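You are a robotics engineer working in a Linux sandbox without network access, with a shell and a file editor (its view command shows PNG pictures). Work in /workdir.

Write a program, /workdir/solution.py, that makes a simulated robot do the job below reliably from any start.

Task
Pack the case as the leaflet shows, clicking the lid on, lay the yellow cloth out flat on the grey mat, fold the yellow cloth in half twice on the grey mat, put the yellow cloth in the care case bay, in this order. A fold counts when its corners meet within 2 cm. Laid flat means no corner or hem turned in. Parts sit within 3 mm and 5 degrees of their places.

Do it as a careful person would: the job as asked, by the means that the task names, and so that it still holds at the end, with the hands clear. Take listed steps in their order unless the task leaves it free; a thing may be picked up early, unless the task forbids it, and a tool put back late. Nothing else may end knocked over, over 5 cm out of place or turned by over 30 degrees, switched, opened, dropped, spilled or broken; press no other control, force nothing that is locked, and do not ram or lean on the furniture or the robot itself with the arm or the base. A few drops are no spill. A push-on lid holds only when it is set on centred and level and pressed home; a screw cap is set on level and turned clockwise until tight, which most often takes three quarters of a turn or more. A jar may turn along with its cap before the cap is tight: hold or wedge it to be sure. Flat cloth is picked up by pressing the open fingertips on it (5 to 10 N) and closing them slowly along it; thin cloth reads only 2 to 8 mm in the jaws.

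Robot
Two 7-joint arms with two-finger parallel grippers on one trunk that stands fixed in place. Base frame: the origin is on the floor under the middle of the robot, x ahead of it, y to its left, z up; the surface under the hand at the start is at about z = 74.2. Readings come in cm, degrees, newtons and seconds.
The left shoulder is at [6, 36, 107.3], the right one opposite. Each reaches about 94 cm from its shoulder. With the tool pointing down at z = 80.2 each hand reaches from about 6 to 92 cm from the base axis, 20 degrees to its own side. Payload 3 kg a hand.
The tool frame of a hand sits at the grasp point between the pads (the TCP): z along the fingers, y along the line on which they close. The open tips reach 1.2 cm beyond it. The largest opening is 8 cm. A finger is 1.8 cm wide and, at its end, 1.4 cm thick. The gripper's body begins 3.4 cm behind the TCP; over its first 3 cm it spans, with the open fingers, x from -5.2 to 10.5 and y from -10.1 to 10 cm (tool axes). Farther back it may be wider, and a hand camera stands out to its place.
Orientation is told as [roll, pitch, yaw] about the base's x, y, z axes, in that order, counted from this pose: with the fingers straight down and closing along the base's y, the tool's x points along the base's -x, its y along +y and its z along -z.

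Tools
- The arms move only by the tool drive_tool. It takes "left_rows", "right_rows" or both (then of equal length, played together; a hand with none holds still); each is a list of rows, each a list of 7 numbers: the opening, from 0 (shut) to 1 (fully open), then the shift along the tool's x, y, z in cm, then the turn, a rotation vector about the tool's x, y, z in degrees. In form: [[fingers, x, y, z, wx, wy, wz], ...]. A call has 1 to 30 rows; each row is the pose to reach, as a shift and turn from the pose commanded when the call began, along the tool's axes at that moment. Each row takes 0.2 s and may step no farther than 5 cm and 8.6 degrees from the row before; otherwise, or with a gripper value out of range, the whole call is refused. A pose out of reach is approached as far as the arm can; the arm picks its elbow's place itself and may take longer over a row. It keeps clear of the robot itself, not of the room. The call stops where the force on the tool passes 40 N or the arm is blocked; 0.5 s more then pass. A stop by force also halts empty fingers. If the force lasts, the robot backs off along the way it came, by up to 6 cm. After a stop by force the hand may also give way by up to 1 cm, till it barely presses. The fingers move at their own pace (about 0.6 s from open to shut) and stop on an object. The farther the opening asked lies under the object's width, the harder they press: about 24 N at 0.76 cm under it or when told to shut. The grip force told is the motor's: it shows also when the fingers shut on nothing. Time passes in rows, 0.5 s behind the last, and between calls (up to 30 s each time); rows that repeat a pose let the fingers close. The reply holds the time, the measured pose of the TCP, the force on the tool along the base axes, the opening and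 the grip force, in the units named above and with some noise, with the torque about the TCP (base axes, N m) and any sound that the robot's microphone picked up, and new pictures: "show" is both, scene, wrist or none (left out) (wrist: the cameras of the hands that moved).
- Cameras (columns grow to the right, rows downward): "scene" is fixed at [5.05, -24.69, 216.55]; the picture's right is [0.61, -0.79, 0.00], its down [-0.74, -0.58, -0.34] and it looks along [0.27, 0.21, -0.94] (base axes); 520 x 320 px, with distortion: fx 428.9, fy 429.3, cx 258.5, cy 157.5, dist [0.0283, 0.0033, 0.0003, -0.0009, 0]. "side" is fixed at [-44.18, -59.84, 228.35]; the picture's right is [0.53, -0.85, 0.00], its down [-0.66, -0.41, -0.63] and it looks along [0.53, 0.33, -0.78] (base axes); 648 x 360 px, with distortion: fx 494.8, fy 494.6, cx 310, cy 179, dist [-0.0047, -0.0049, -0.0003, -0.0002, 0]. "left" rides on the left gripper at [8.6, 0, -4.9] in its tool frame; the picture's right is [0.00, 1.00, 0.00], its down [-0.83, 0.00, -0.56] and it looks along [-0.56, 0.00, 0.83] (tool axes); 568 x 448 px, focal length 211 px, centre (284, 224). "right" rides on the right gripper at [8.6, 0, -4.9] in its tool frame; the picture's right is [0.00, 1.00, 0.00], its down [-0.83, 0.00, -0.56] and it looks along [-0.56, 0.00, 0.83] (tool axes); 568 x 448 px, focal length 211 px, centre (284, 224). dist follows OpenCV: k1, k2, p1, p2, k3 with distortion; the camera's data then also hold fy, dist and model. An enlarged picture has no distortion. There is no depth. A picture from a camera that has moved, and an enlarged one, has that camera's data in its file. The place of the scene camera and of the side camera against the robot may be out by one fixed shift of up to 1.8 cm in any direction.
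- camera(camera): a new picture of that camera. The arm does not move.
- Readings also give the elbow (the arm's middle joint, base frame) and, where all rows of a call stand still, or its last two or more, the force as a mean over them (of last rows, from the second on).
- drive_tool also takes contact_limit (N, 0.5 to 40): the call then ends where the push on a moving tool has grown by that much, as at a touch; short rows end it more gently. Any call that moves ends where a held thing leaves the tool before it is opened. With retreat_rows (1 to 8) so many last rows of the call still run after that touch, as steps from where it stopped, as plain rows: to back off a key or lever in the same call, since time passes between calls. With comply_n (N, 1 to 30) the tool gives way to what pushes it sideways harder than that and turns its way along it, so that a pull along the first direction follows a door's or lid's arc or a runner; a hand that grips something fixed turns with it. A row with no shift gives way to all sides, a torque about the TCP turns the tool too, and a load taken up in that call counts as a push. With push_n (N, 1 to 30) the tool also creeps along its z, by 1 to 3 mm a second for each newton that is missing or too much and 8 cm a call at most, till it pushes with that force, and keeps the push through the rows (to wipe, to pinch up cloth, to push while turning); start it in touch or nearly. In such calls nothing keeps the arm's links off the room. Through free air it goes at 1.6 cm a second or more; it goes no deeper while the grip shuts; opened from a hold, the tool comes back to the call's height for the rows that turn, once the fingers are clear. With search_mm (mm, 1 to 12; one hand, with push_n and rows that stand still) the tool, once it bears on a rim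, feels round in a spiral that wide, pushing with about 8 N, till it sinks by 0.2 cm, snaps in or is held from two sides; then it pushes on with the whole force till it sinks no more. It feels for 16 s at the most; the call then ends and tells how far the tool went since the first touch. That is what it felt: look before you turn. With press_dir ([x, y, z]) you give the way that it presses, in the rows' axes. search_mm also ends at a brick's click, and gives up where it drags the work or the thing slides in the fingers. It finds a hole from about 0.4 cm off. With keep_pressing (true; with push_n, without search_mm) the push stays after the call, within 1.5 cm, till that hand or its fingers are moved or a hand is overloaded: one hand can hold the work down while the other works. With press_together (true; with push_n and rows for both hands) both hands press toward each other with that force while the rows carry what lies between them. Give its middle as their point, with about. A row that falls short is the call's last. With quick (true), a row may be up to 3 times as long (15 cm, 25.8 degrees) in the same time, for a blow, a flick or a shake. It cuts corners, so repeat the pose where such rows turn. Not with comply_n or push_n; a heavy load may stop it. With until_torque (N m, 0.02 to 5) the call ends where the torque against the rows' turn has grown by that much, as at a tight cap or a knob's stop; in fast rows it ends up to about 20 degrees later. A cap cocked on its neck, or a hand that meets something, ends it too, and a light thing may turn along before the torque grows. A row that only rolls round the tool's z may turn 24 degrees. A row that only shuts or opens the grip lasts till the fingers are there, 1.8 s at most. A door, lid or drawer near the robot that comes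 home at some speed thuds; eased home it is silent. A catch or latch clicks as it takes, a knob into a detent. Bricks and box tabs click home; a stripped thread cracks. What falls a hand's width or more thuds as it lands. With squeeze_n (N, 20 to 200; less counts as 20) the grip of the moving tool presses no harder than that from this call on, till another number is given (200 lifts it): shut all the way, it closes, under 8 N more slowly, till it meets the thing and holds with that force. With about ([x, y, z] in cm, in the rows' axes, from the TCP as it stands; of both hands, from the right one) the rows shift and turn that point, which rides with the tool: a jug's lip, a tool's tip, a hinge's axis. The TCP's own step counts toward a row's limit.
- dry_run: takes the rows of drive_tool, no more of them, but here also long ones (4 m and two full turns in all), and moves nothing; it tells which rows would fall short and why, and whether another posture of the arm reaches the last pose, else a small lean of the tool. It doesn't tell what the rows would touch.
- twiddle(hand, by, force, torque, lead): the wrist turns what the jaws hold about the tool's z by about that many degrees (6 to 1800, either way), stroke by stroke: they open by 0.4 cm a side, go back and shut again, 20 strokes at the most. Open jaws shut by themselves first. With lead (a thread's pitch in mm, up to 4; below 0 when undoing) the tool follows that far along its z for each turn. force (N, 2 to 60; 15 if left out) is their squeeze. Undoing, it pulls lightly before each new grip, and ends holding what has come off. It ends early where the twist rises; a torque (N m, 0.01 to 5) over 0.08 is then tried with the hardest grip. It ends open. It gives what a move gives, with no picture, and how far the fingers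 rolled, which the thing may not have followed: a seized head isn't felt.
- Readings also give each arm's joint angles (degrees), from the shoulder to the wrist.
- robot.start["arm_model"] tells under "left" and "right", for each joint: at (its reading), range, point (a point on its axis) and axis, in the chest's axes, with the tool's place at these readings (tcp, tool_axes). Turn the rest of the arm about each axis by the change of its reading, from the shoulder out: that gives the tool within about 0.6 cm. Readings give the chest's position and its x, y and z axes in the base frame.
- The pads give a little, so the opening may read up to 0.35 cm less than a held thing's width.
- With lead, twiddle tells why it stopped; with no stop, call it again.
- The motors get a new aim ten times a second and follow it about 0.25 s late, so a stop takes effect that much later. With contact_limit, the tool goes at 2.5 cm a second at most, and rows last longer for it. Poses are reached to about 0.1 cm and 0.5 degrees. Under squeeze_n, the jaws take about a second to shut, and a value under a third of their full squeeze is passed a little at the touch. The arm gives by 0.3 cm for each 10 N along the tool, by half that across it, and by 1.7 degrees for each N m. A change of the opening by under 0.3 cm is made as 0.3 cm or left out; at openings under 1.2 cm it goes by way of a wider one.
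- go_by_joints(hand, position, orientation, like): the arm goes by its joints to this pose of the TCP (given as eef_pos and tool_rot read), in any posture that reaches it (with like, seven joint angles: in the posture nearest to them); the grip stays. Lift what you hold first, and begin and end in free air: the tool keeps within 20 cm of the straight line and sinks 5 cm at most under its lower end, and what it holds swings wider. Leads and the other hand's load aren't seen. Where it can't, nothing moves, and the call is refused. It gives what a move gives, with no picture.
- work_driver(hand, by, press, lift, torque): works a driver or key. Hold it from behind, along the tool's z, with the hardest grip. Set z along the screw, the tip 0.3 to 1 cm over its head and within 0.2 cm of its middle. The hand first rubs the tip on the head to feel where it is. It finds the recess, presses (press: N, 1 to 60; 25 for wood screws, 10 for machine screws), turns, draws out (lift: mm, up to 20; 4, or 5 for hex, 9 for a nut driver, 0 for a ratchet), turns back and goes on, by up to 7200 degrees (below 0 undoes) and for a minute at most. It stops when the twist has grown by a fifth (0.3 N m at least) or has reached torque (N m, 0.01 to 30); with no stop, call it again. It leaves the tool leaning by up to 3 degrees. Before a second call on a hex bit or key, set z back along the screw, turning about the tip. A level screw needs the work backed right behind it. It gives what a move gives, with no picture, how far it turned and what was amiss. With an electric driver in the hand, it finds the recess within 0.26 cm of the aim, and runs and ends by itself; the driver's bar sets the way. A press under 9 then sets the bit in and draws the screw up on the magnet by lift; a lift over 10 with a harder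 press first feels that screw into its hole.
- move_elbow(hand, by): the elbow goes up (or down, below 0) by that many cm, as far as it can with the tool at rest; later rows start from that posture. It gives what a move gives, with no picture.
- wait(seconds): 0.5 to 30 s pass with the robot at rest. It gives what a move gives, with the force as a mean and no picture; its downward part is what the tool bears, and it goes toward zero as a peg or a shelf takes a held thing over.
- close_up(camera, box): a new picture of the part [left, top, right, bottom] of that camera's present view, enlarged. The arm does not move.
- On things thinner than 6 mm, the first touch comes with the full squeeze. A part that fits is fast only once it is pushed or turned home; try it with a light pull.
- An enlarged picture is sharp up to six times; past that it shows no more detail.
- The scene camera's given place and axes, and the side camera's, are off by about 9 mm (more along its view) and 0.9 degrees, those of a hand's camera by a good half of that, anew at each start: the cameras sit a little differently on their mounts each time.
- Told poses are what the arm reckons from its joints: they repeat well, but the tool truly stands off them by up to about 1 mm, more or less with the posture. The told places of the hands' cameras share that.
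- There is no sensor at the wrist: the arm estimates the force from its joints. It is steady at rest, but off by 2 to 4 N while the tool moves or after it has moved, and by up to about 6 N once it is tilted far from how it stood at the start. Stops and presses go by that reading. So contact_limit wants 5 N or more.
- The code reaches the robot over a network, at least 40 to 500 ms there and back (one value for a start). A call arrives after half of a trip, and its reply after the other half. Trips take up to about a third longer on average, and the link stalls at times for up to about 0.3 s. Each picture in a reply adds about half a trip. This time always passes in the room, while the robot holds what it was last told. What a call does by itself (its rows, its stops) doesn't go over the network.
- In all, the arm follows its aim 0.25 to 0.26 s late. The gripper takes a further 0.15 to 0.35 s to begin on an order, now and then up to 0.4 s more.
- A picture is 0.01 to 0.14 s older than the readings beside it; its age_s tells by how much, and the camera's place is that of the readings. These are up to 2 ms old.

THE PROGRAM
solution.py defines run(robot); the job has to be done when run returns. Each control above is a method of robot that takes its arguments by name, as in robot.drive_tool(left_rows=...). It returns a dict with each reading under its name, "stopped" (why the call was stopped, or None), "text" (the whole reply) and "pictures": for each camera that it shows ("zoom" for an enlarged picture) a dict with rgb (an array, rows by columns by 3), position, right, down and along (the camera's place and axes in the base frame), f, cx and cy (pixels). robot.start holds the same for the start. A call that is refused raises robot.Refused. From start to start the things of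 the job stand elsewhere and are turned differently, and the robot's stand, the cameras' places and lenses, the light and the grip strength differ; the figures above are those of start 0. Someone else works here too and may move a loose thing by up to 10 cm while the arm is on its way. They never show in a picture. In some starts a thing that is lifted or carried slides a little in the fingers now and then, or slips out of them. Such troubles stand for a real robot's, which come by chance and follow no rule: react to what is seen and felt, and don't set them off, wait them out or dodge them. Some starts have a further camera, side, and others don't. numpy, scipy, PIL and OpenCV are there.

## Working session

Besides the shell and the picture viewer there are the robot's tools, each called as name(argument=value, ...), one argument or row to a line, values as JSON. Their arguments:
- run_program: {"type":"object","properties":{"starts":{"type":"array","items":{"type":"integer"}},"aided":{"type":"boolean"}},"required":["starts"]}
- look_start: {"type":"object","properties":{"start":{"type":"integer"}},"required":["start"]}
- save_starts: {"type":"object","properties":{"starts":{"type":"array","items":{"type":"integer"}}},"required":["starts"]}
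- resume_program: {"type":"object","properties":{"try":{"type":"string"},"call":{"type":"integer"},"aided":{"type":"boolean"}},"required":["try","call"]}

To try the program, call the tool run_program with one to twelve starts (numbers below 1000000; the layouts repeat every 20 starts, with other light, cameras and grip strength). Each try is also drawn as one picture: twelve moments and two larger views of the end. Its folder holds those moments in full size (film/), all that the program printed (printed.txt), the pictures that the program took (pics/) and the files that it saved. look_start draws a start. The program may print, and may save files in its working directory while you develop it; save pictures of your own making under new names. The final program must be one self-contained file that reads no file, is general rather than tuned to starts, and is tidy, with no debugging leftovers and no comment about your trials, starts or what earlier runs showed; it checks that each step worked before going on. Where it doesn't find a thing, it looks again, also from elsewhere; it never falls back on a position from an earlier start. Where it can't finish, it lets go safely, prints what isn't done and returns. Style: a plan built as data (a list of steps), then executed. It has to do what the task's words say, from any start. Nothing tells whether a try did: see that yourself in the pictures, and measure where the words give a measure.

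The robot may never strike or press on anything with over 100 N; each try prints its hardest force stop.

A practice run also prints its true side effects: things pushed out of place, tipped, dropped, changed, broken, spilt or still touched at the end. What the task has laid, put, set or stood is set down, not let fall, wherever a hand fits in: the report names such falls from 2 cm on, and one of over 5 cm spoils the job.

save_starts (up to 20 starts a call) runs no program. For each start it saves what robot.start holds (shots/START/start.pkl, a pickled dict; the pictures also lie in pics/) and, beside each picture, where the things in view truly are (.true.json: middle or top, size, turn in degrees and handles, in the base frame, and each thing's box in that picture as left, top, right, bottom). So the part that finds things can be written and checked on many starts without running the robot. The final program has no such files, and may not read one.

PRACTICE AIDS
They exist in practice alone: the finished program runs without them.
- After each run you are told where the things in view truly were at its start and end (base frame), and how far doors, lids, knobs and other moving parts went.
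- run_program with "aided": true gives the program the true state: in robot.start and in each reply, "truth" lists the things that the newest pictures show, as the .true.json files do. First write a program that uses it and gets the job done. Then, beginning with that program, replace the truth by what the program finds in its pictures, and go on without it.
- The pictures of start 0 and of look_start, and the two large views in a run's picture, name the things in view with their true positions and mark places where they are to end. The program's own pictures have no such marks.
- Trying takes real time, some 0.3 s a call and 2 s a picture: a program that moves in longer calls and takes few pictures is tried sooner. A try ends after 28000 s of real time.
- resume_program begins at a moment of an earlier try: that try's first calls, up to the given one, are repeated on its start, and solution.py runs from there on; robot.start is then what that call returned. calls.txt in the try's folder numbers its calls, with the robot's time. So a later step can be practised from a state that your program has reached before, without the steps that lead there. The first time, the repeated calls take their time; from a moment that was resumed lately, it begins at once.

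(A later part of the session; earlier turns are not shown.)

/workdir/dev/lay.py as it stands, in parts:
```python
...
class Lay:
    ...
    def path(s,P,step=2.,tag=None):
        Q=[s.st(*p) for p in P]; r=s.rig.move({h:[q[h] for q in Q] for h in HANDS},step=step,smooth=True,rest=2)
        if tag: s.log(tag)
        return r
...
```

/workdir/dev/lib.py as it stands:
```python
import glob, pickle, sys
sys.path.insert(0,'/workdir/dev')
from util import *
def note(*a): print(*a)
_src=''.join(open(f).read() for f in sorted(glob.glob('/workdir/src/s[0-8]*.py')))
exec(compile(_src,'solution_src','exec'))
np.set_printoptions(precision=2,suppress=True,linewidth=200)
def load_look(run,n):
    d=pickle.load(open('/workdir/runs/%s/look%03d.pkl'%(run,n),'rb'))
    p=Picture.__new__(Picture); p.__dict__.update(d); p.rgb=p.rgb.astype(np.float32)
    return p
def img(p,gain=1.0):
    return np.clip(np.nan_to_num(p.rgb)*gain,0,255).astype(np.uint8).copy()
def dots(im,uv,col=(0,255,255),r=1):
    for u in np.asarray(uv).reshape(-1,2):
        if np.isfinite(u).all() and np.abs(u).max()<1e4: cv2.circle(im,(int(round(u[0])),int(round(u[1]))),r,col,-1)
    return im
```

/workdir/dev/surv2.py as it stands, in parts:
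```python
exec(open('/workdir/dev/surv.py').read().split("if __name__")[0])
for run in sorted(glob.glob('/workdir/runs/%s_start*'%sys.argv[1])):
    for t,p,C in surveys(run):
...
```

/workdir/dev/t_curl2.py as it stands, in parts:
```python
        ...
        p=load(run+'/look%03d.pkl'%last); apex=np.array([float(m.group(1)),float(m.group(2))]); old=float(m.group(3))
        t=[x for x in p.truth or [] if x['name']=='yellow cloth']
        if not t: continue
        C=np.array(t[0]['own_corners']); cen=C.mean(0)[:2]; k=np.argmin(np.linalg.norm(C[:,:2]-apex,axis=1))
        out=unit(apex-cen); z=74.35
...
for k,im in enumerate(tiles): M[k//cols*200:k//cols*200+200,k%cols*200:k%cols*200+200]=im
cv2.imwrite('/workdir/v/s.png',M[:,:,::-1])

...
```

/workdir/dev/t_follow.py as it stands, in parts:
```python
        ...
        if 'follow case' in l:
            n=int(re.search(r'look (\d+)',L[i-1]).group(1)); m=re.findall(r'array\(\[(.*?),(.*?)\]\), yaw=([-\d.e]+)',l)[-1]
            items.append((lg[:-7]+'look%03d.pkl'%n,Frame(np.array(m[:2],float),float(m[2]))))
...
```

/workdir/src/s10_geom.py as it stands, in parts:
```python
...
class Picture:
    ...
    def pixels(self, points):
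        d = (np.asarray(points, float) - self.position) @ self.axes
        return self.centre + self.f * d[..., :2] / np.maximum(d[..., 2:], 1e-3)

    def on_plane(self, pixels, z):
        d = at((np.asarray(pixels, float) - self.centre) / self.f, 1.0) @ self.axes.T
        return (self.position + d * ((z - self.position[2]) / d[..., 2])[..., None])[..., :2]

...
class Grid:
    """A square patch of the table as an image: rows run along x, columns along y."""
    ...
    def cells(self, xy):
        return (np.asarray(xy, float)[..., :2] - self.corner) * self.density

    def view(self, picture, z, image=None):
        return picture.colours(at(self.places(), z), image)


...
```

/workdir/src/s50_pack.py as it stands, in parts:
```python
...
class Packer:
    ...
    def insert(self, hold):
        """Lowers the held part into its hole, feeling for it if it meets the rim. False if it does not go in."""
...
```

```bash
cd /workdir; for s in 40 42 43 44 46 48; do echo == $s; grep -v ' look' runs/098_start$s/log.txt | sed -n '/DONE lay the cloth/,/TROUBLE\|DONE put/p' | grep -E 'STATE|pinch|toppled|bared|measure \[|towed|TROUB|STOP|laid' | sed 's/, /,/g; s/[][]\+/ /g; s/  */ /g' | cut -d' ' -f4- | cut -c1-170; done
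```

```text
== 40
STATE 36.7,-17.1,0.1 , 36.0,12.6,0.1 , 65.2,13.6,0.1 , 66.1,-15.2,0.1 1.0 0.6 {}
pinch ('left',0.23),('right',0.23) 
pinched 36.8,-15.2,0.1 , 35.8,10.1,0.1 , 65.2,11.6,0.1 , 66.3,-13.1,0.1 0.88 3.0 {}
laid 35.5,4.6,0.1 , 36.2,6.5,0.1 , 65.3,6.5,1.0 , 64.7,6.3,0.7 0.5 2.8 {01:2.0,23:0.7}
measure 35.6,4.6,0.1 , 36.2,6.5,0.1 , 65.3,6.5,1.0 , 64.7,6.4,0.6 0.52 2.0 {01:2.0,23:0.7}
STATE 35.6,4.6,0.1 , 36.2,6.5,0.1 , 65.3,6.5,1.0 , 64.7,6.4,0.6 0.52 2.0 {01:2.0,23:0.7}
bared 0.00 0.00 35.6,4.6,0.1 , 36.2,6.5,0.1 , 65.3,6.5,1.0 , 64.7,6.4,0.6 0.52 2.0 {01:2.0,23:0.7}
bared 1.33 0.00 35.6,4.6,0.1 , 36.3,5.6,0.1 , 65.0,6.2,0.7 , 64.7,6.4,0.7 0.52 1.1 {01:1.2,23:0.4}
bared 1.33 0.82 35.5,4.6,0.1 , 36.2,4.8,0.1 , 64.6,6.0,0.9 , 64.4,6.2,1.0 0.51 1.5 {01:0.7,23:0.3}
pinch ('left',0.42),('right',0.19) 
pinched 37.4,5.1,0.1 , 38.0,4.6,0.2 , 62.7,6.0,0.8 , 62.5,6.4,0.9 0.43 3.2 {01:0.8,23:0.5}
laid 41.6,9.9,0.1 , 42.3,9.3,0.2 , 46.0,10.2,0.1 , 42.0,8.6,0.1 0.24 3.7 {01:0.9,02:4.4,12:3.8,03:1.4,13:0.8,23:4.3}
toppled 43.2,9.5,0.3 , 43.9,8.9,0.4 , 46.0,10.2,0.1 , 43.4,8.7,0.1 0.25 3.4 {01:0.9,02:2.9,12:2.5,03:0.8,13:0.6,23:3.0}
measure 43.3,9.6,0.1 , 43.9,9.0,0.3 , 46.0,10.2,0.1 , 43.4,8.8,0.1 0.26 3.2 {01:0.9,02:2.8,12:2.4,03:0.8,13:0.6,23:3.0}
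TROUBLE fold the cloth in half again the corners of the cloth do not meet
== 42
39.4,-22.8,0.2 , 38.9,6.3,0.4 , 68.4,7.4,0.1 , 68.6,-22.0,0.1 1.0 0.7 {}
('left',0.2),('right',0.2) 
39.4,-20.9,0.3 , 38.9,4.1,0.4 , 68.5,5.2,0.1 , 68.7,-19.6,0.1 0.88 2.4 {}
35.9,-0.1,0.1 , 36.4,1.6,0.4 , 65.8,1.9,1.0 , 65.0,1.4,0.6 0.5 2.9 {01:1.8,23:1.0}
35.9,-0.1,0.1 , 36.4,1.5,0.4 , 65.8,1.9,1.0 , 65.0,1.4,0.6 0.52 1.8 {01:1.7,23:1.0}
35.9,-0.1,0.1 , 36.4,1.5,0.4 , 65.8,1.9,1.0 , 65.0,1.4,0.6 0.52 1.8 {01:1.7,23:1.0}
0.00 0.00 35.9,-0.1,0.1 , 36.4,1.5,0.4 , 65.8,1.9,1.0 , 65.0,1.4,0.6 0.52 1.8 {01:1.7,23:1.0}
1.33 0.58 35.9,-0.1,0.1 , 36.8,0.8,0.4 , 65.4,1.5,0.8 , 65.0,1.4,0.6 0.52 1.1 {01:1.3,23:0.5}
('left',0.34),('right',0.17) 
38.0,0.5,0.1 , 38.9,0.4,0.4 , 63.4,1.8,0.8 , 62.9,1.8,0.6 0.44 3.3 {01:1.0,23:0.5}
42.5,5.3,0.1 , 43.0,4.9,0.7 , 44.9,5.2,0.1 , 42.9,4.0,0.1 0.26 3.6 {01:0.9,02:2.4,12:2.0,03:1.4,13:1.1,23:2.3}
43.8,5.3,0.2 , 44.4,5.0,0.8 , 45.1,5.3,0.1 , 44.0,4.2,0.1 0.24 3.4 {01:0.9,02:1.3,12:1.0,03:1.1,13:1.1,23:1.6}
43.7,5.3,0.1 , 44.4,5.0,0.7 , 45.1,5.3,0.1 , 44.0,4.2,0.1 0.26 2.7 {01:1.0,02:1.4,12:1.0,03:1.1,13:1.1,23:1.6}
43.7,5.3,0.1 , 44.4,5.0,0.7 , 45.1,5.3,0.1 , 44.0,4.2,0.1 0.26 2.7 {01:1.0,02:1.4,12:1.0,03:1.1,13:1.1,23:1.6}
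43.7,5.3,0.1 , 44.4,5.0,0.7 , 45.1,5.3,0.1 , 44.0,4.2,0.1 0.26 2.7 {01:1.0,02:1.4,12:1.0,03:1.1,13:1.1,23:1.6}
close stopped in row 8 (right hand): the held thing left the tool; the commanded pose is now the measured one
('right',0.17) 
42.2,5.3,0.3 , 43.0,5.1,0.8 , 43.9,5.4,0.1 , 42.4,4.3,0.1 0.26 2.8 {01:1.0,02:1.7,12:1.2,03:1.0,13:1.2,23:1.9}
42.2,5.3,0.3 , 43.0,5.1,0.8 , 43.9,5.4,0.1 , 42.4,4.3,0.1 0.27 2.1 {01:1.0,02:1.7,12:1.2,03:1.0,13:1.2,23:1.9}
('right',0.2) 
40.0,5.4,0.4 , 41.1,5.2,0.8 , 41.9,5.5,0.1 , 40.2,4.3,0.1 0.26 2.6 {01:1.2,02:1.9,12:1.1,03:1.2,13:1.5,23:2.1}
40.0,5.4,0.3 , 41.1,5.2,0.8 , 41.9,5.5,0.1 , 40.2,4.3,0.1 0.27 2.0 {01:1.2,02:1.9,12:1.1,03:1.1,13:1.5,23:2.1}
('right',0.2) 
37.8,5.4,0.4 , 39.0,5.2,0.8 , 39.9,5.6,0.1 , 38.1,4.3,0.1 0.25 2.6 {01:1.3,02:2.1,12:1.2,03:1.2,13:1.5,23:2.2}
put the cloth in the bay the folded cloth could not be pinched
== 43
STATE 76.5,16.9,0.1 , 47.1,16.0,0.1 , 47.7,-12.5,0.1 , 76.3,-12.3,0.4 0.99 1.1 {}
pinch ('left',0.2),('right',0.2) 
pinched 76.8,14.9,0.1 , 47.3,14.0,0.1 , 47.7,-10.9,0.1 , 76.9,-10.3,0.5 0.87 2.5 {}
laid 75.6,11.8,0.2 , 46.4,11.1,0.1 , 45.8,10.5,0.1 , 74.9,11.8,0.1 0.49 3.0 {12:0.8,03:0.7}
measure 75.6,11.8,0.3 , 46.4,11.1,0.1 , 45.8,10.5,0.1 , 74.9,11.8,0.1 0.51 1.6 {12:0.8,03:0.7}
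STATE 75.6,11.8,0.3 , 46.4,11.1,0.1 , 45.8,10.5,0.1 , 74.9,11.8,0.1 0.51 1.6 {12:0.8,03:0.7}
bared 0.00 0.00 75.6,11.8,0.3 , 46.4,11.1,0.1 , 45.8,10.5,0.1 , 74.9,11.8,0.1 0.51 1.6 {12:0.8,03:0.7}
bared 1.33 0.69 75.3,11.6,0.5 , 46.6,10.7,0.1 , 45.8,10.5,0.1 , 74.9,11.8,0.1 0.52 1.0 {12:0.8,03:0.6}
STOP close stopped in row 7 (left hand): the held thing left the tool; the commanded pose is now the measured one
pinch ('left',0.27),('right',0.2) 
pinched 73.1,11.7,0.4 , 48.1,10.4,0.2 , 47.5,10.9,0.1 , 72.8,11.9,0.1 0.44 3.9 {12:0.8,03:0.5}
bared 0.00 0.41 74.0,11.7,0.4 , 46.9,10.3,0.2 , 46.7,10.8,0.1 , 73.5,11.9,0.1 0.48 2.4 {12:0.5,03:0.6}
bared 1.04 1.49 73.7,11.6,0.5 , 47.2,10.1,0.2 , 46.7,10.8,0.1 , 73.5,11.9,0.1 0.48 2.5 {12:0.9,03:0.5}
('left',0.47),('right',0.2) 
72.9,11.6,0.5 , 48.2,9.7,0.2 , 47.9,10.7,0.1 , 72.6,11.8,0.1 0.45 3.7 {12:1.0,03:0.5}
52.2,14.2,0.1 , 50.2,13.3,0.2 , 50.1,14.9,0.6 , 51.0,14.8,0.5 0.24 4.0 {01:2.2,02:2.3,12:1.7,03:1.4,13:1.7,23:0.9}
53.3,14.1,0.1 , 51.9,13.5,0.3 , 51.9,15.0,0.7 , 52.3,14.8,0.6 0.24 4.1 {01:1.5,02:1.8,12:1.6,03:1.3,13:1.4,23:0.5}
53.2,14.1,0.1 , 51.8,13.6,0.3 , 51.8,15.1,0.7 , 52.3,14.8,0.5 0.25 4.0 {01:1.5,02:1.8,12:1.6,03:1.2,13:1.3,23:0.6}
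53.2,14.1,0.1 , 51.8,13.6,0.3 , 51.8,15.1,0.7 , 52.3,14.8,0.5 0.25 4.0 {01:1.5,02:1.8,12:1.6,03:1.2,13:1.3,23:0.6}
53.2,14.1,0.1 , 51.8,13.6,0.3 , 51.8,15.1,0.7 , 52.3,14.8,0.5 0.25 4.0 {01:1.5,02:1.8,12:1.6,03:1.2,13:1.3,23:0.6}
close stopped in row 9 (right hand): the held thing left the tool; the commanded pose is now the measured one
('right',0.31) 
52.4,13.1,0.1 , 51.6,12.1,0.4 , 51.0,13.5,0.7 , 51.4,13.5,0.6 0.22 3.5 {01:1.3,02:1.6,12:1.6,03:1.2,13:1.4,23:0.4}
75.6,6.9,0.1 , 75.5,8.3,0.4 , 76.6,7.5,0.6 , 76.6,7.4,0.5 0.23 3.4 {01:1.4,02:1.3,12:1.4,03:1.2,13:1.4,23:0.1}
59.5,2.6,0.1 , 57.9,2.4,0.4 , 59.5,3.3,1.0 , 59.7,3.2,0.8 0.22 3.1 {01:1.6,02:1.1,12:1.9,03:0.9,13:2.0,23:0.3}
58.7,-23.2,0.5 , 56.0,-23.4,0.8 , 58.2,-22.8,1.2 , 58.5,-23.0,1.3 0.22 4.1 {01:2.7,02:0.9,12:2.3,03:0.8,13:2.6,23:0.4}
59.1,-24.5,0.5 , 56.6,-24.4,0.8 , 58.8,-24.0,1.3 , 59.0,-24.3,1.3 0.23 4.1 {01:2.5,02:1.0,12:2.3,03:0.8,13:2.5,23:0.4}
59.1,-24.5,0.5 , 56.6,-24.3,0.8 , 58.8,-24.0,1.3 , 59.0,-24.3,1.3 0.24 4.1 {01:2.5,02:1.0,12:2.3,03:0.8,13:2.5,23:0.4}
== 44
STATE 65.9,3.0,0.1 , 66.1,-26.4,0.1 , 36.5,-27.0,0.1 , 36.7,2.3,0.4 1.0 0.6 {}
pinch ('left',0.2),('right',0.2) 
pinched 66.0,1.0,0.1 , 66.2,-24.1,0.1 , 36.6,-25.1,0.1 , 36.8,0.0,0.4 0.87 2.5 {}
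laid 65.8,-3.2,0.3 , 64.6,-3.3,0.3 , 35.1,-6.6,0.4 , 36.6,-3.9,0.3 0.5 3.0 {01:1.2,23:3.1}
measure 65.7,-3.1,0.3 , 64.6,-3.3,0.3 , 35.1,-6.5,0.4 , 36.6,-3.9,0.3 0.51 1.9 {01:1.1,23:3.0}
STATE 65.7,-3.1,0.3 , 64.6,-3.3,0.3 , 35.1,-6.5,0.4 , 36.6,-3.9,0.3 0.51 1.9 {01:1.1,23:3.0}
bared 0.00 0.00 65.7,-3.1,0.3 , 64.6,-3.3,0.3 , 35.1,-6.5,0.4 , 36.6,-3.9,0.3 0.51 1.9 {01:1.1,23:3.0}
bared 1.33 0.02 65.3,-3.3,0.5 , 64.6,-3.3,0.4 , 35.1,-6.5,0.4 , 37.0,-4.6,0.3 0.5 2.0 {01:0.7,23:2.7}
bared 1.06 0.75 64.9,-3.5,0.4 , 64.6,-3.3,0.4 , 35.1,-6.5,0.4 , 37.0,-5.4,0.4 0.51 1.8 {01:0.4,23:2.2}
pinch ('left',0.0),('right',0.16) 
pinched 63.7,-4.1,0.5 , 63.1,-3.8,0.5 , 35.5,-7.6,0.2 , 37.1,-7.2,0.4 0.47 3.2 {01:0.7,23:1.7}
bared 0.00 0.78 63.8,-3.9,0.3 , 63.1,-3.7,0.3 , 35.4,-7.4,0.3 , 37.0,-7.0,0.3 0.47 2.7 {01:0.7,23:1.6}
bared 0.67 1.10 63.6,-3.9,0.4 , 63.1,-3.8,0.3 , 35.4,-7.4,0.1 , 37.1,-7.0,0.3 0.48 2.2 {01:0.5,23:1.8}
('left',0.27),('right',0.16) 
61.9,-3.0,0.2 , 60.9,-3.0,0.2 , 36.3,-7.3,0.3 , 38.3,-6.9,0.4 0.43 3.9 {01:1.0,23:2.0}
fold the cloth in half again the strip could not be pinched
== 46
38.1,-12.3,0.1 , 38.8,17.4,0.1 , 68.3,16.2,0.8 , 67.1,-12.3,0.1 1.0 0.8 {}
('left',0.2),('right',0.2) 
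38.2,-10.1,0.1 , 38.7,15.2,0.1 , 68.3,14.4,0.8 , 67.2,-10.3,0.1 0.89 2.7 {}
41.2,10.4,0.1 , 43.2,11.1,0.1 , 70.9,11.7,1.6 , 69.0,10.1,0.8 0.49 2.7 {01:2.1,23:2.6}
41.2,10.4,0.1 , 43.2,11.1,0.1 , 70.8,11.7,1.7 , 68.9,10.1,0.9 0.51 1.8 {01:2.1,23:2.6}
41.2,10.4,0.1 , 43.2,11.1,0.1 , 70.8,11.7,1.7 , 68.9,10.1,0.9 0.51 1.8 {01:2.1,23:2.6}
0.00 0.00 41.2,10.4,0.1 , 43.2,11.1,0.1 , 70.8,11.7,1.7 , 68.9,10.1,0.9 0.51 1.8 {01:2.1,23:2.6}
1.33 0.38 41.2,10.4,0.1 , 42.6,10.7,0.1 , 70.3,11.2,2.0 , 68.6,10.1,1.0 0.52 2.0 {01:1.4,23:2.3}
0.70 0.81 41.2,10.4,0.1 , 42.3,10.5,0.2 , 70.1,11.1,2.0 , 68.6,10.2,1.1 0.51 2.0 {01:1.1,23:2.0}
('left',0.3),('right',0.17) 
43.2,10.7,0.1 , 43.7,9.7,0.2 , 67.9,11.8,1.9 , 66.5,10.7,1.1 0.45 3.1 {01:1.1,23:2.0}
47.4,15.8,0.1 , 48.8,13.4,0.5 , 49.1,14.1,0.1 , 49.2,13.1,0.3 0.24 3.4 {01:2.8,02:2.4,12:0.9,03:3.3,13:0.5,23:1.0}
48.7,15.5,0.1 , 50.1,13.6,0.7 , 49.7,14.5,0.1 , 50.4,13.4,0.2 0.25 3.2 {01:2.4,02:1.4,12:1.2,03:2.7,13:0.6,23:1.3}
48.7,15.6,0.1 , 50.1,13.7,0.7 , 49.7,14.5,0.1 , 50.4,13.4,0.2 0.26 2.6 {01:2.4,02:1.5,12:1.1,03:2.8,13:0.7,23:1.3}
48.7,15.6,0.1 , 50.1,13.7,0.7 , 49.7,14.5,0.1 , 50.4,13.4,0.2 0.26 2.6 {01:2.4,02:1.5,12:1.1,03:2.8,13:0.7,23:1.3}
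48.7,15.6,0.1 , 50.1,13.7,0.7 , 49.7,14.5,0.1 , 50.4,13.4,0.2 0.26 2.6 {01:2.4,02:1.5,12:1.1,03:2.8,13:0.7,23:1.3}
('right',0.17) 
47.4,15.9,0.1 , 48.7,14.1,0.5 , 48.6,14.9,0.1 , 49.1,13.8,0.2 0.26 2.5 {01:2.3,02:1.6,12:0.9,03:2.7,13:0.6,23:1.2}
47.4,15.9,0.1 , 48.7,14.1,0.5 , 48.6,14.9,0.1 , 49.1,13.8,0.2 0.26 2.4 {01:2.3,02:1.6,12:0.9,03:2.7,13:0.6,23:1.2}
('right',0.26) 
46.7,16.1,0.1 , 47.9,14.3,0.5 , 48.0,15.1,0.1 , 48.4,13.9,0.2 0.23 3.7 {01:2.2,02:1.6,12:0.9,03:2.8,13:0.7,23:1.3}
73.0,3.6,0.1 , 71.1,3.5,0.4 , 71.2,2.8,0.1 , 70.2,3.7,0.1 0.23 3.9 {01:1.9,02:2.0,12:0.8,03:2.8,13:1.0,23:1.3}
59.3,1.5,0.1 , 57.8,0.4,0.4 , 58.9,-0.2,0.1 , 57.1,0.1,0.2 0.22 3.9 {01:1.9,02:1.7,12:1.3,03:2.6,13:0.8,23:1.8}
57.4,-23.1,0.6 , 56.2,-25.5,0.8 , 57.3,-24.9,0.5 , 56.8,-23.1,0.5 0.23 4.3 {01:2.7,02:1.8,12:1.3,03:0.6,13:2.5,23:1.9}
57.3,-23.6,0.6 , 56.1,-26.0,0.8 , 57.2,-25.4,0.5 , 56.7,-23.6,0.5 0.25 3.3 {01:2.7,02:1.8,12:1.3,03:0.6,13:2.5,23:1.9}
57.3,-23.6,0.6 , 56.1,-26.0,0.8 , 57.2,-25.4,0.5 , 56.7,-23.6,0.5 0.26 3.3 {01:2.7,02:1.8,12:1.3,03:0.6,13:2.5,23:1.9}
== 48
STATE 31.5,2.7,0.1 , 31.7,-26.4,0.1 , 60.9,-26.3,0.7 , 60.8,2.5,0.1 0.99 0.7 {}
pinch ('left',0.23),('right',0.2) 
pinched 31.4,0.6,0.1 , 31.6,-24.1,0.1 , 61.0,-24.3,0.4 , 61.0,0.7,0.1 0.86 2.5 {}
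laid 31.4,-3.2,0.1 , 31.4,-4.9,0.1 , 60.8,-3.4,0.1 , 61.0,-3.1,0.2 0.49 2.7 {01:1.7,23:0.4}
measure 31.4,-3.2,0.1 , 31.4,-4.9,0.1 , 60.8,-3.4,0.1 , 61.0,-3.1,0.3 0.51 1.4 {01:1.7,23:0.4}
STATE 31.4,-3.2,0.1 , 31.4,-4.9,0.1 , 60.8,-3.4,0.1 , 61.0,-3.1,0.3 0.51 1.4 {01:1.7,23:0.4}
bared 0.00 0.00 31.4,-3.2,0.1 , 31.4,-4.9,0.1 , 60.8,-3.4,0.1 , 61.0,-3.1,0.3 0.51 1.4 {01:1.7,23:0.4}
bared 1.33 0.73 31.9,-3.7,0.1 , 31.4,-4.8,0.1 , 60.8,-3.5,0.1 , 60.5,-3.7,0.4 0.51 1.1 {01:1.2,23:0.5}
pinch ('left',0.53),('right',0.0) 
pinched 33.4,-2.8,0.2 , 33.5,-3.4,0.1 , 58.7,-2.3,0.1 , 58.7,-2.6,0.3 0.48 2.7 {01:0.6,23:0.4}
0.00 0.52 32.5,-3.4,0.1 , 32.9,-3.7,0.1 , 59.8,-3.1,0.1 , 59.9,-3.3,0.5 0.5 1.5 {01:0.5,23:0.5}
0.93 1.10 32.6,-3.5,0.2 , 32.8,-3.7,0.1 , 59.8,-3.1,0.1 , 59.8,-3.7,0.4 0.5 1.7 {01:0.3,23:0.7}
close stopped in row 9 (right hand): the force on the tool passed its limit at 40 N (the readings are from after the
('left',0.59),('right',0.26) 
33.4,-3.6,0.2 , 33.9,-3.7,0.1 , 58.8,-3.9,0.1 , 59.1,-4.7,0.3 0.46 3.0 {01:0.5,23:0.9}
40.6,0.2,0.4 , 40.6,-0.1,0.3 , 40.8,0.1,0.2 , 41.7,0.0,0.1 0.24 3.3 {01:0.3,02:0.3,12:0.3,03:1.2,13:1.1,23:0.9}
42.1,0.4,0.4 , 42.2,0.1,0.3 , 42.3,0.5,0.2 , 43.1,0.3,0.1 0.25 3.0 {01:0.3,02:0.3,12:0.4,03:1.0,13:0.9,23:0.8}
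42.1,0.4,0.4 , 42.2,0.1,0.3 , 42.3,0.5,0.2 , 43.1,0.3,0.1 0.26 1.9 {01:0.3,02:0.3,12:0.4,03:1.0,13:0.9,23:0.8}
42.1,0.4,0.4 , 42.2,0.1,0.3 , 42.3,0.5,0.2 , 43.1,0.3,0.1 0.26 1.9 {01:0.3,02:0.3,12:0.4,03:1.0,13:0.9,23:0.8}
42.1,0.4,0.4 , 42.2,0.1,0.3 , 42.3,0.5,0.2 , 43.1,0.3,0.1 0.26 1.9 {01:0.3,02:0.3,12:0.4,03:1.0,13:0.9,23:0.8}
close stopped in row 9 (right hand): the held thing left the tool; the commanded pose is now the measured one
('right',0.46) 
40.9,0.3,0.4 , 41.0,0.0,0.3 , 41.4,0.5,0.2 , 42.4,0.4,0.1 0.24 2.8 {01:0.3,02:0.6,12:0.6,03:1.5,13:1.5,23:1.0}
67.9,-8.8,0.1 , 67.3,-8.3,0.0 , 67.4,-8.7,0.0 , 66.9,-8.9,-0.1 0.23 3.4 {01:0.8,02:0.5,12:0.4,03:1.0,13:0.7,23:0.5}
48.3,-15.4,0.5 , 47.7,-15.2,0.3 , 48.0,-15.5,0.3 , 47.9,-15.8,0.1 0.24 3.7 {01:0.7,02:0.4,12:0.4,03:0.7,13:0.7,23:0.4}
46.0,-37.7,0.8 , 45.6,-37.7,0.7 , 45.8,-37.9,0.6 , 45.7,-37.9,0.5 0.23 3.5 {01:0.4,02:0.3,12:0.3,03:0.5,13:0.3,23:0.1}
45.9,-39.3,0.8 , 45.5,-39.4,0.7 , 45.7,-39.5,0.6 , 45.6,-39.5,0.5 0.24 3.5 {01:0.4,02:0.3,12:0.2,03:0.5,13:0.2,23:0.1}
45.9,-39.4,0.8 , 45.5,-39.4,0.7 , 45.7,-39.5,0.6 , 45.6,-39.5,0.5 0.25 1.9 {01:0.4,02:0.3,12:0.2,03:0.4,13:0.2,23:0.1}
```

```bash
cd /workdir; for s in 51 52 57 65 78; do echo == $s; grep -v ' look' runs/098_start$s/log.txt | sed -n '/DONE lay the cloth/,/TROUBLE\|DONE put/p' | grep -E 'STATE|pinch|toppled|bared|measure \[|towed|TROUB|STOP|laid|follow' | sed 's/, /,/g; s/[][]\+/ /g; s/  */ /g' | cut -d' ' -f4- | cut -c1-170; done
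```

```text
== 51
STATE 61.2,-32.0,0.1 , 60.4,-3.0,0.9 , 31.1,-2.4,0.1 , 31.7,-32.0,0.1 0.99 0.9 {}
pinch ('left',0.22),('right',0.22) 
pinched 61.2,-29.9,0.1 , 60.5,-5.2,0.9 , 31.2,-4.6,0.1 , 31.6,-29.8,0.1 0.86 2.5 {}
laid 60.7,-8.3,0.1 , 60.4,-8.6,0.7 , 31.0,-8.2,0.1 , 31.0,-8.9,0.1 0.5 2.8 {01:0.7,23:0.7}
measure 60.7,-8.3,0.1 , 60.4,-8.6,0.7 , 31.0,-8.2,0.1 , 31.0,-8.9,0.1 0.53 1.5 {01:0.7,23:0.7}
STATE 60.7,-8.3,0.1 , 60.4,-8.6,0.7 , 31.0,-8.2,0.1 , 31.0,-8.9,0.1 0.53 1.5 {01:0.7,23:0.7}
bared 0.00 0.00 60.7,-8.3,0.1 , 60.4,-8.6,0.7 , 31.0,-8.2,0.1 , 31.0,-8.9,0.1 0.53 1.5 {01:0.7,23:0.7}
bared 1.33 0.41 60.7,-8.3,0.1 , 59.9,-8.9,0.7 , 31.2,-8.6,0.2 , 31.0,-8.9,0.1 0.53 0.9 {01:1.2,23:0.4}
bared 0.67 0.65 60.7,-8.3,0.1 , 59.9,-8.9,0.7 , 31.3,-8.6,0.1 , 31.1,-8.9,0.1 0.53 0.9 {01:1.2,23:0.4}
STOP close stopped in row 11 (right hand): the force on the tool passed its limit at 40 N (the readings are from after th
pinch ('left',0.35),('right',0.0) 
pinched 57.2,-4.8,0.1 , 56.4,-5.6,0.7 , 32.5,-7.7,0.1 , 32.9,-7.9,0.1 0.48 2.7 {01:1.3,23:0.4}
bared 0.00 0.52 57.2,-4.8,0.1 , 56.2,-5.8,0.7 , 32.0,-7.8,0.1 , 32.9,-7.9,0.1 0.48 2.9 {01:1.5,23:0.9}
bared 0.93 0.54 58.0,-5.0,0.1 , 57.1,-6.3,0.7 , 32.3,-7.9,0.1 , 32.9,-7.9,0.1 0.48 2.3 {01:1.7,23:0.6}
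bared 0.91 1.16 58.1,-5.0,0.1 , 56.7,-6.9,0.7 , 32.6,-7.9,0.1 , 32.9,-7.9,0.1 0.48 2.5 {01:2.4,23:0.3}
('left',0.29),('right',0.24) 
58.0,-5.7,0.1 , 56.7,-7.4,0.7 , 32.8,-10.2,0.1 , 33.4,-9.8,0.1 0.44 3.7 {01:2.2,23:0.7}
fold the cloth in half again the strip could not be pinched
== 52
38.3,-2.1,0.1 , 67.8,-3.0,0.1 , 68.2,-31.5,0.1 , 38.6,-31.8,0.1 0.99 0.5 {}
('left',0.2),('right',0.25) 
38.4,-4.3,0.1 , 67.8,-5.0,0.1 , 68.2,-29.6,0.1 , 38.5,-29.6,0.1 0.86 2.6 {}
41.2,-8.4,0.1 , 70.4,-8.3,0.1 , 70.7,-8.3,0.1 , 41.3,-10.4,0.4 0.49 3.2 {12:0.3,03:2.0}
41.2,-8.5,0.1 , 70.4,-8.3,0.1 , 70.7,-8.3,0.1 , 41.3,-10.3,0.4 0.51 1.9 {12:0.3,03:1.8}
41.2,-8.5,0.1 , 70.4,-8.3,0.1 , 70.7,-8.3,0.1 , 41.3,-10.3,0.4 0.51 1.9 {12:0.3,03:1.8}
0.00 0.00 41.2,-8.5,0.1 , 70.4,-8.3,0.1 , 70.7,-8.3,0.1 , 41.3,-10.3,0.4 0.51 1.9 {12:0.3,03:1.8}
1.33 0.01 41.7,-9.1,0.1 , 70.2,-9.0,0.2 , 70.7,-8.3,0.1 , 41.3,-10.3,0.4 0.51 1.7 {12:0.9,03:1.3}
1.07 0.76 41.8,-9.6,0.2 , 70.3,-9.7,0.2 , 70.7,-8.3,0.1 , 41.3,-10.3,0.3 0.51 1.6 {12:1.5,03:0.9}
close stopped in row 7 (right hand): the held thing left the tool; the commanded pose is now the measured one
('left',0.17),('right',0.17) 
43.3,-10.7,0.3 , 68.5,-8.6,0.2 , 68.2,-6.9,0.1 , 42.8,-10.4,0.4 0.45 3.1 {12:1.7,03:0.6}
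0.00 0.69 42.1,-10.8,0.3 , 69.5,-8.9,0.1 , 69.0,-7.0,0.1 , 42.2,-10.6,0.3 0.48 1.8 {12:2.0,03:0.2}
0.76 0.85 42.2,-10.8,0.4 , 69.6,-8.9,0.1 , 69.1,-7.0,0.1 , 42.1,-10.6,0.3 0.48 1.8 {12:2.0,03:0.2}
0.60 1.28 42.3,-10.8,0.4 , 69.6,-9.0,0.1 , 69.1,-7.0,0.1 , 42.1,-10.6,0.3 0.48 1.8 {12:2.1,03:0.3}
('left',0.42),('right',0.2) 
43.3,-10.3,0.4 , 68.2,-9.2,0.2 , 68.1,-7.3,0.2 , 43.5,-10.2,0.4 0.44 3.4 {12:1.9,03:0.2}
47.4,-7.7,0.4 , 49.5,-4.9,0.2 , 47.6,-4.6,0.1 , 47.3,-5.5,0.6 0.23 4.6 {01:3.5,02:3.1,12:1.9,03:2.2,13:2.3,23:1.1}
49.1,-7.7,0.5 , 50.6,-4.4,0.2 , 49.1,-4.1,0.1 , 49.1,-5.5,0.8 0.24 4.7 {01:3.6,02:3.6,12:1.5,03:2.2,13:2.0,23:1.6}
49.1,-7.5,0.4 , 50.6,-4.4,0.2 , 49.1,-4.0,0.1 , 49.1,-5.4,0.9 0.25 3.4 {01:3.4,02:3.5,12:1.6,03:2.2,13:1.9,23:1.6}
fold the cloth in half again the corners of the cloth do not meet
== 57
STATE 45.8,-32.0,0.1 , 46.4,-2.8,0.1 , 75.8,-3.2,0.1 , 74.6,-32.0,0.5 1.0 0.6 {}
pinch ('left',0.25),('right',0.24) 
pinched 45.9,-29.8,0.1 , 46.4,-5.0,0.1 , 75.8,-5.1,0.1 , 74.8,-29.8,0.5 0.88 2.5 {}
laid 46.4,-9.8,0.4 , 47.0,-8.4,0.1 , 76.2,-8.2,0.1 , 75.2,-8.6,0.1 0.5 2.8 {01:1.6,23:1.1}
measure 46.4,-9.8,0.4 , 47.0,-8.4,0.1 , 76.1,-8.1,0.1 , 75.2,-8.6,0.1 0.52 1.8 {01:1.6,23:1.0}
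STATE 46.4,-9.8,0.4 , 47.0,-8.4,0.1 , 76.1,-8.1,0.1 , 75.2,-8.6,0.1 0.52 1.8 {01:1.6,23:1.0}
bared 0.00 0.00 46.4,-9.8,0.4 , 47.0,-8.4,0.1 , 76.1,-8.1,0.1 , 75.2,-8.6,0.1 0.52 1.8 {01:1.6,23:1.0}
bared 1.33 0.53 46.4,-9.8,0.2 , 47.2,-9.0,0.1 , 75.8,-8.4,0.3 , 75.1,-8.7,0.1 0.52 1.0 {01:1.1,23:0.8}
bared 0.55 0.71 46.4,-9.8,0.1 , 47.2,-9.1,0.1 , 75.7,-8.5,0.4 , 75.1,-8.7,0.1 0.53 1.1 {01:1.1,23:0.7}
pinch ('left',0.39),('right',0.2) 
pinched 48.7,-9.1,0.1 , 49.0,-9.3,0.2 , 74.0,-8.7,0.3 , 73.3,-8.8,0.1 0.45 3.1 {01:0.4,23:0.7}
laid 50.5,-5.5,0.1 , 51.3,-5.1,0.1 , 53.0,-4.8,0.1 , 51.0,-5.7,0.1 0.26 3.3 {01:0.9,02:2.6,12:1.7,03:0.5,13:0.7,23:2.2}
toppled 51.8,-5.8,0.4 , 52.6,-5.4,0.3 , 53.6,-5.0,0.1 , 51.9,-6.0,0.3 0.25 3.4 {01:0.9,02:2.0,12:1.1,03:0.2,13:0.9,23:2.0}
measure 51.8,-5.8,0.3 , 52.5,-5.4,0.3 , 53.6,-5.0,0.1 , 51.9,-6.0,0.2 0.27 2.4 {01:0.8,02:2.0,12:1.2,03:0.2,13:0.9,23:2.0}
STATE 51.8,-5.8,0.3 , 52.5,-5.4,0.3 , 53.6,-5.0,0.1 , 51.9,-6.0,0.2 0.27 2.4 {01:0.8,02:2.0,12:1.2,03:0.2,13:0.9,23:2.0}
follow case Frame(origin=array( 58.01,-51.01 ),yaw=0.5792147239436503) Frame(origin=array( 57.93,-51.15 ),yaw=0.5792147239436503)
measure 51.8,-5.8,0.3 , 52.5,-5.4,0.3 , 53.6,-5.0,0.1 , 51.9,-6.0,0.2 0.27 2.4 {01:0.8,02:2.0,12:1.2,03:0.2,13:0.9,23:2.0}
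STOP close stopped in row 8 (right hand): the held thing left the tool; the commanded pose is now the measured one
pinch ('right',0.2) 
pinched 49.9,-6.0,0.4 , 50.7,-5.7,0.4 , 51.8,-5.1,0.1 , 50.0,-6.3,0.3 0.25 2.8 {01:0.9,02:2.1,12:1.3,03:0.3,13:0.9,23:2.2}
measure 49.9,-6.0,0.4 , 50.7,-5.7,0.3 , 51.8,-5.1,0.1 , 49.9,-6.3,0.3 0.26 2.4 {01:0.9,02:2.1,12:1.3,03:0.3,13:1.0,23:2.3}
STOP close stopped in row 9 (right hand): the held thing left the tool; the commanded pose is now the measured one
pinch ('right',0.23) 
pinched 48.2,-7.1,0.4 , 49.5,-6.6,0.3 , 50.1,-6.0,0.1 , 48.3,-7.4,0.3 0.24 3.4 {01:1.4,02:2.2,12:0.9,03:0.3,13:1.4,23:2.3}
towed 75.9,-14.8,0.5 , 75.2,-16.4,0.2 , 75.1,-16.3,0.1 , 75.6,-14.5,0.4 0.24 3.3 {01:1.8,02:1.7,12:0.2,03:0.4,13:2.0,23:1.9}
towed 63.5,-17.6,0.7 , 63.3,-20.2,0.4 , 63.9,-19.1,0.1 , 63.1,-17.3,0.6 0.23 3.3 {01:2.6,02:1.7,12:1.3,03:0.5,13:2.9,23:2.0}
STOP stopped in row 25 (right hand): the force on the tool passed its limit at 40 N (the readings are from after th None
towed 61.2,-43.8,0.4 , 61.8,-46.4,0.1 , 61.9,-45.2,-0.1 , 60.9,-43.7,0.4 0.21 5.9 {01:2.7,02:1.6,12:1.2,03:0.3,13:2.9,23:1.9}
toppled 61.2,-44.2,0.5 , 61.7,-46.7,0.1 , 61.9,-45.5,-0.1 , 60.8,-44.0,0.4 0.24 5.6 {01:2.6,02:1.6,12:1.2,03:0.5,13:2.9,23:1.9}
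measure 61.2,-44.2,0.5 , 61.7,-46.7,0.2 , 61.9,-45.5,-0.1 , 60.8,-44.0,0.4 0.24 5.3 {01:2.6,02:1.6,12:1.3,03:0.5,13:2.9,23:1.9}
TROUBLE put the cloth in the bay the corners of the cloth do not meet
== 65
STATE 76.0,-17.4,0.1 , 46.6,-18.2,0.1 , 45.2,11.0,0.1 , 74.8,12.2,0.1 1.0 0.6 {}
pinch ('left',0.2),('right',0.24) 
pinched 76.0,-15.2,0.1 , 46.5,-16.1,0.1 , 45.3,8.9,0.1 , 75.0,9.9,0.1 0.87 2.5 {}
laid 75.6,6.7,0.1 , 46.6,4.9,0.1 , 46.2,6.7,0.1 , 75.9,6.6,0.1 0.49 2.7 {12:1.8,03:0.3}
measure 75.6,6.7,0.1 , 46.6,4.9,0.1 , 46.2,6.7,0.1 , 75.9,6.6,0.1 0.51 1.8 {12:1.8,03:0.3}
STATE 75.6,6.7,0.1 , 46.6,4.9,0.1 , 46.2,6.7,0.1 , 75.9,6.6,0.1 0.51 1.8 {12:1.8,03:0.3}
bared 0.00 0.00 75.6,6.7,0.1 , 46.6,4.9,0.1 , 46.2,6.7,0.1 , 75.9,6.6,0.1 0.51 1.8 {12:1.8,03:0.3}
bared 1.33 0.22 75.6,6.7,0.1 , 46.5,4.9,0.1 , 46.4,5.9,0.1 , 75.5,6.2,0.2 0.52 0.8 {12:1.0,03:0.5}
bared 0.86 0.82 75.6,6.7,0.1 , 46.5,4.9,0.1 , 46.5,5.8,0.1 , 75.3,6.0,0.2 0.51 1.2 {12:0.9,03:0.8}
pinch ('left',0.36),('right',0.16) 
pinched 73.5,7.3,0.1 , 48.3,4.6,0.1 , 47.9,4.7,0.1 , 73.4,6.5,0.2 0.44 3.2 {12:0.4,03:0.8}
laid 50.5,10.2,0.2 , 50.5,7.7,0.2 , 50.2,7.8,0.2 , 51.8,10.4,0.2 0.25 3.5 {01:2.5,02:2.4,12:0.3,03:1.3,13:3.0,23:3.1}
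toppled 51.8,10.2,0.3 , 52.1,7.8,0.2 , 51.9,7.9,0.3 , 52.8,10.3,0.3 0.26 3.3 {01:2.4,02:2.3,12:0.2,03:1.0,13:2.6,23:2.6}
measure 51.8,10.1,0.3 , 52.1,7.8,0.2 , 51.8,7.9,0.3 , 52.7,10.3,0.3 0.27 3.4 {01:2.3,02:2.2,12:0.3,03:0.9,13:2.6,23:2.6}
TROUBLE fold the cloth in half again the corners of the cloth do not meet
== 78
STATE 50.0,-15.9,0.1 , 51.5,13.6,0.1 , 80.9,12.8,0.1 , 79.7,-16.4,0.1 1.0 0.5 {}
pinch ('left',0.2),('right',0.2) 
pinched 49.9,-13.8,0.1 , 51.2,11.4,0.1 , 80.9,10.7,0.1 , 79.5,-14.6,0.1 0.89 2.7 {}
laid 50.5,4.9,0.1 , 51.5,6.3,0.1 , 80.9,7.0,0.3 , 80.2,6.7,0.2 0.5 3.1 {01:1.7,23:0.8}
measure 50.5,4.9,0.1 , 51.4,6.2,0.1 , 80.9,7.0,0.4 , 80.1,6.7,0.2 0.51 1.9 {01:1.6,23:0.9}
STATE 50.5,4.9,0.1 , 51.4,6.2,0.1 , 80.9,7.0,0.4 , 80.1,6.7,0.2 0.51 1.9 {01:1.6,23:0.9}
bared 0.00 0.00 50.5,4.9,0.1 , 51.4,6.2,0.1 , 80.9,7.0,0.4 , 80.1,6.7,0.2 0.51 1.9 {01:1.6,23:0.9}
bared 1.33 0.52 50.5,4.9,0.1 , 51.7,5.3,0.2 , 80.5,6.4,0.5 , 80.1,6.7,0.4 0.52 1.0 {01:1.3,23:0.5}
bared 0.56 0.68 50.5,4.9,0.1 , 51.6,5.1,0.2 , 80.5,6.4,0.4 , 80.1,6.7,0.4 0.51 1.0 {01:1.1,23:0.5}
pinch ('left',0.28),('right',0.18) 
pinched 52.5,5.2,0.1 , 53.1,4.9,0.2 , 78.5,6.2,0.5 , 77.8,6.7,0.5 0.46 3.5 {01:0.7,23:0.9}
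bared 0.00 0.47 52.1,5.4,0.1 , 52.6,5.1,0.2 , 78.7,6.2,0.5 , 77.8,6.7,0.5 0.47 2.4 {01:0.6,23:1.0}
bared 0.98 0.86 52.1,5.4,0.1 , 52.8,5.0,0.2 , 78.3,6.2,0.5 , 77.8,6.7,0.6 0.47 2.5 {01:0.8,23:0.7}
bared 0.59 0.92 52.1,5.4,0.1 , 52.8,5.0,0.2 , 78.3,6.2,0.5 , 77.8,6.7,0.5 0.47 2.5 {01:0.8,23:0.7}
bared 0.53 0.99 52.1,5.4,0.1 , 52.8,4.9,0.2 , 78.3,6.2,0.5 , 77.8,6.7,0.5 0.47 2.5 {01:0.9,23:0.7}
pinch ('left',0.4),('right',0.4) 
pinched 53.0,5.1,0.1 , 53.4,4.3,0.2 , 78.4,4.8,0.3 , 77.8,6.2,0.9 0.41 4.1 {01:0.9,23:1.6}
laid 50.1,8.9,0.1 , 50.9,8.6,0.3 , 52.5,7.2,0.1 , 51.0,7.4,0.0 0.23 3.9 {01:0.9,02:2.9,12:2.1,03:1.8,13:1.2,23:1.5}
toppled 51.4,8.9,0.2 , 52.1,8.6,0.3 , 52.8,7.2,0.1 , 51.7,7.2,0.1 0.25 3.3 {01:0.8,02:2.2,12:1.6,03:1.7,13:1.5,23:1.1}
measure 51.3,9.0,0.2 , 52.0,8.6,0.4 , 52.8,7.2,0.1 , 51.6,7.2,0.1 0.26 3.1 {01:0.8,02:2.3,12:1.6,03:1.8,13:1.5,23:1.2}
STATE 51.3,9.0,0.2 , 52.0,8.6,0.4 , 52.8,7.2,0.1 , 51.6,7.2,0.1 0.26 3.1 {01:0.8,02:2.3,12:1.6,03:1.8,13:1.5,23:1.2}
follow case Frame(origin=array( 62.84,-35.86 ),yaw=0.08381999548124952) Frame(origin=array( 62.94,-35.98 ),yaw=0.08381999548124952)
measure 51.3,9.0,0.2 , 52.0,8.6,0.4 , 52.8,7.2,0.1 , 51.6,7.2,0.1 0.26 3.1 {01:0.8,02:2.3,12:1.6,03:1.8,13:1.5,23:1.2}
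STOP close stopped in row 8 (right hand): the held thing left the tool; the commanded pose is now the measured one
pinch ('right',0.2) 
pinched 49.8,8.7,0.2 , 51.0,8.5,0.4 , 51.6,7.1,0.1 , 50.2,7.0,0.1 0.24 3.3 {01:1.2,02:2.4,12:1.6,03:1.7,13:1.7,23:1.4}
measure 49.8,8.7,0.2 , 51.0,8.5,0.4 , 51.6,7.1,0.1 , 50.2,7.0,0.1 0.25 2.9 {01:1.2,02:2.4,12:1.6,03:1.7,13:1.7,23:1.4}
TROUBLE put the cloth in the bay the corners of the cloth do not meet
```

```bash
cd /workdir; for s in 22 24 26 30 34 45; do grep 'laid' runs/083_start$s/log.txt | head -1 | cut -c13-170; done; for s in 40 42 43 44 46 48 51 52 57 65 78; do echo $s $(tail -1 runs/098_start$s/log.txt | cut -c1-12) $(stat -c %y runs/098_start$s/look001.pkl | cut -c12-19) $(stat -c %y runs/098_start$s/log.txt | cut -c12-19); done; cat > dev/pk.py <<'EOF'
"""top views of the look before a log line matching a pattern"""
import sys,re; sys.path.insert(0,'/workdir/dev')
from lib import *
run,pat,half=sys.argv[1],sys.argv[2],float(sys.argv[3]); ims=[]
for d in sorted(glob.glob('/workdir/runs/%s_start*'%run)):
    n=None
    for l in open(d+'/log.txt'):
        m=re.search(r'look (\d+)',l)
        if m: n=int(m.group(1))
        elif re.search(pat,l):
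            p=load_look(d.split('/')[-1],n); t=[x for x in p.truth or [] if x['name']=='yellow cloth']
            c=np.array(t[0]['centre'][:2]); g=Grid(c,half,160/half); im=np.ascontiguousarray(np.clip(np.nan_to_num(g.view(p,74.4))*1.2,0,255).astype(np.uint8)[::-1,::-1])
            for k,q in enumerate(t[0]['own_corners']):
                u=tuple(int(v) for v in (g.size-1-g.cells(p.on_plane(p.pixels(q),74.4)))[::-1]); cv2.circle(im,u,2,(255,0,0),-1); cv2.putText(im,str(k),(u[0]+4,u[1]),0,.4,(255,0,0),1)
            cv2.putText(im,d[-2:],(3,14),0,.5,(0,255,255),1); ims.append(cv2.resize(im,(320,320)))
            if len(sys.argv)<5: break
ims+=[ims[0]*0]*(-len(ims)%4)
cv2.imwrite('/workdir/v/s.png',np.vstack([np.hstack(ims[i:i+4]) for i in range(0,len(ims),4)])[...,::-1])
EOF
python3 dev/pk.py 098 'measure size \[1' 10.5
```

```text
   laid [[36.1,1.9,0.4],[36.7,1.7,0.1],[66.0,1.7,0.1],[65.6,1.8,0.8]] 0.49 2.8 {01:0.7,23:0.8}
   laid [[65.5,-3.3,0.4],[65.7,-3.4,0.3],[36.0,-3.2,0.1],[36.5,-3.7,0.7]] 0.49 2.9 {01:0.2,23:0.9}
   laid [[41.1,11.8,0.2],[70.7,11.6,0.2],[70.8,12.1,0.4],[41.6,11.2,0.4]] 0.5 2.8 {12:0.5,03:0.8}
   laid [[40.8,11.3,0.1],[41.8,11.4,1.1],[70.5,11.6,0.9],[70.6,11.5,0.9]] 0.5 2.8 {01:1.4,23:0.1}
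   laid [[46.2,6.8,0.1],[76.0,6.9,0.1],[75.7,5.6,0.1],[46.5,6.2,0.1]] 0.5 2.8 {12:1.3,03:0.7}
   laid [[46.2,6.6,0.9],[75.7,6.7,0.1],[76.3,6.0,0.2],[46.6,6.4,0.6]] 0.5 2.8 {12:0.9,03:0.5}
40 1010.3 2197 14:03:58 14:40:31
42 1442.2 2941 14:03:15 14:52:14
43 1096.8 2580 14:03:15 14:46:13
44 1426.3 2948 14:04:03 14:53:06
46 1238.6 2198 14:03:58 14:40:32
48 1124.2 2686 14:03:14 14:47:57
51 1218.2 2644 14:03:15 14:47:16
52 1685.3 3499 14:04:04 15:02:19
57 1230.5 2537 14:04:06 14:46:18
65 1029.2 2184 14:03:15 14:39:37
78 1095.9 2357 14:04:05 14:43:18
```

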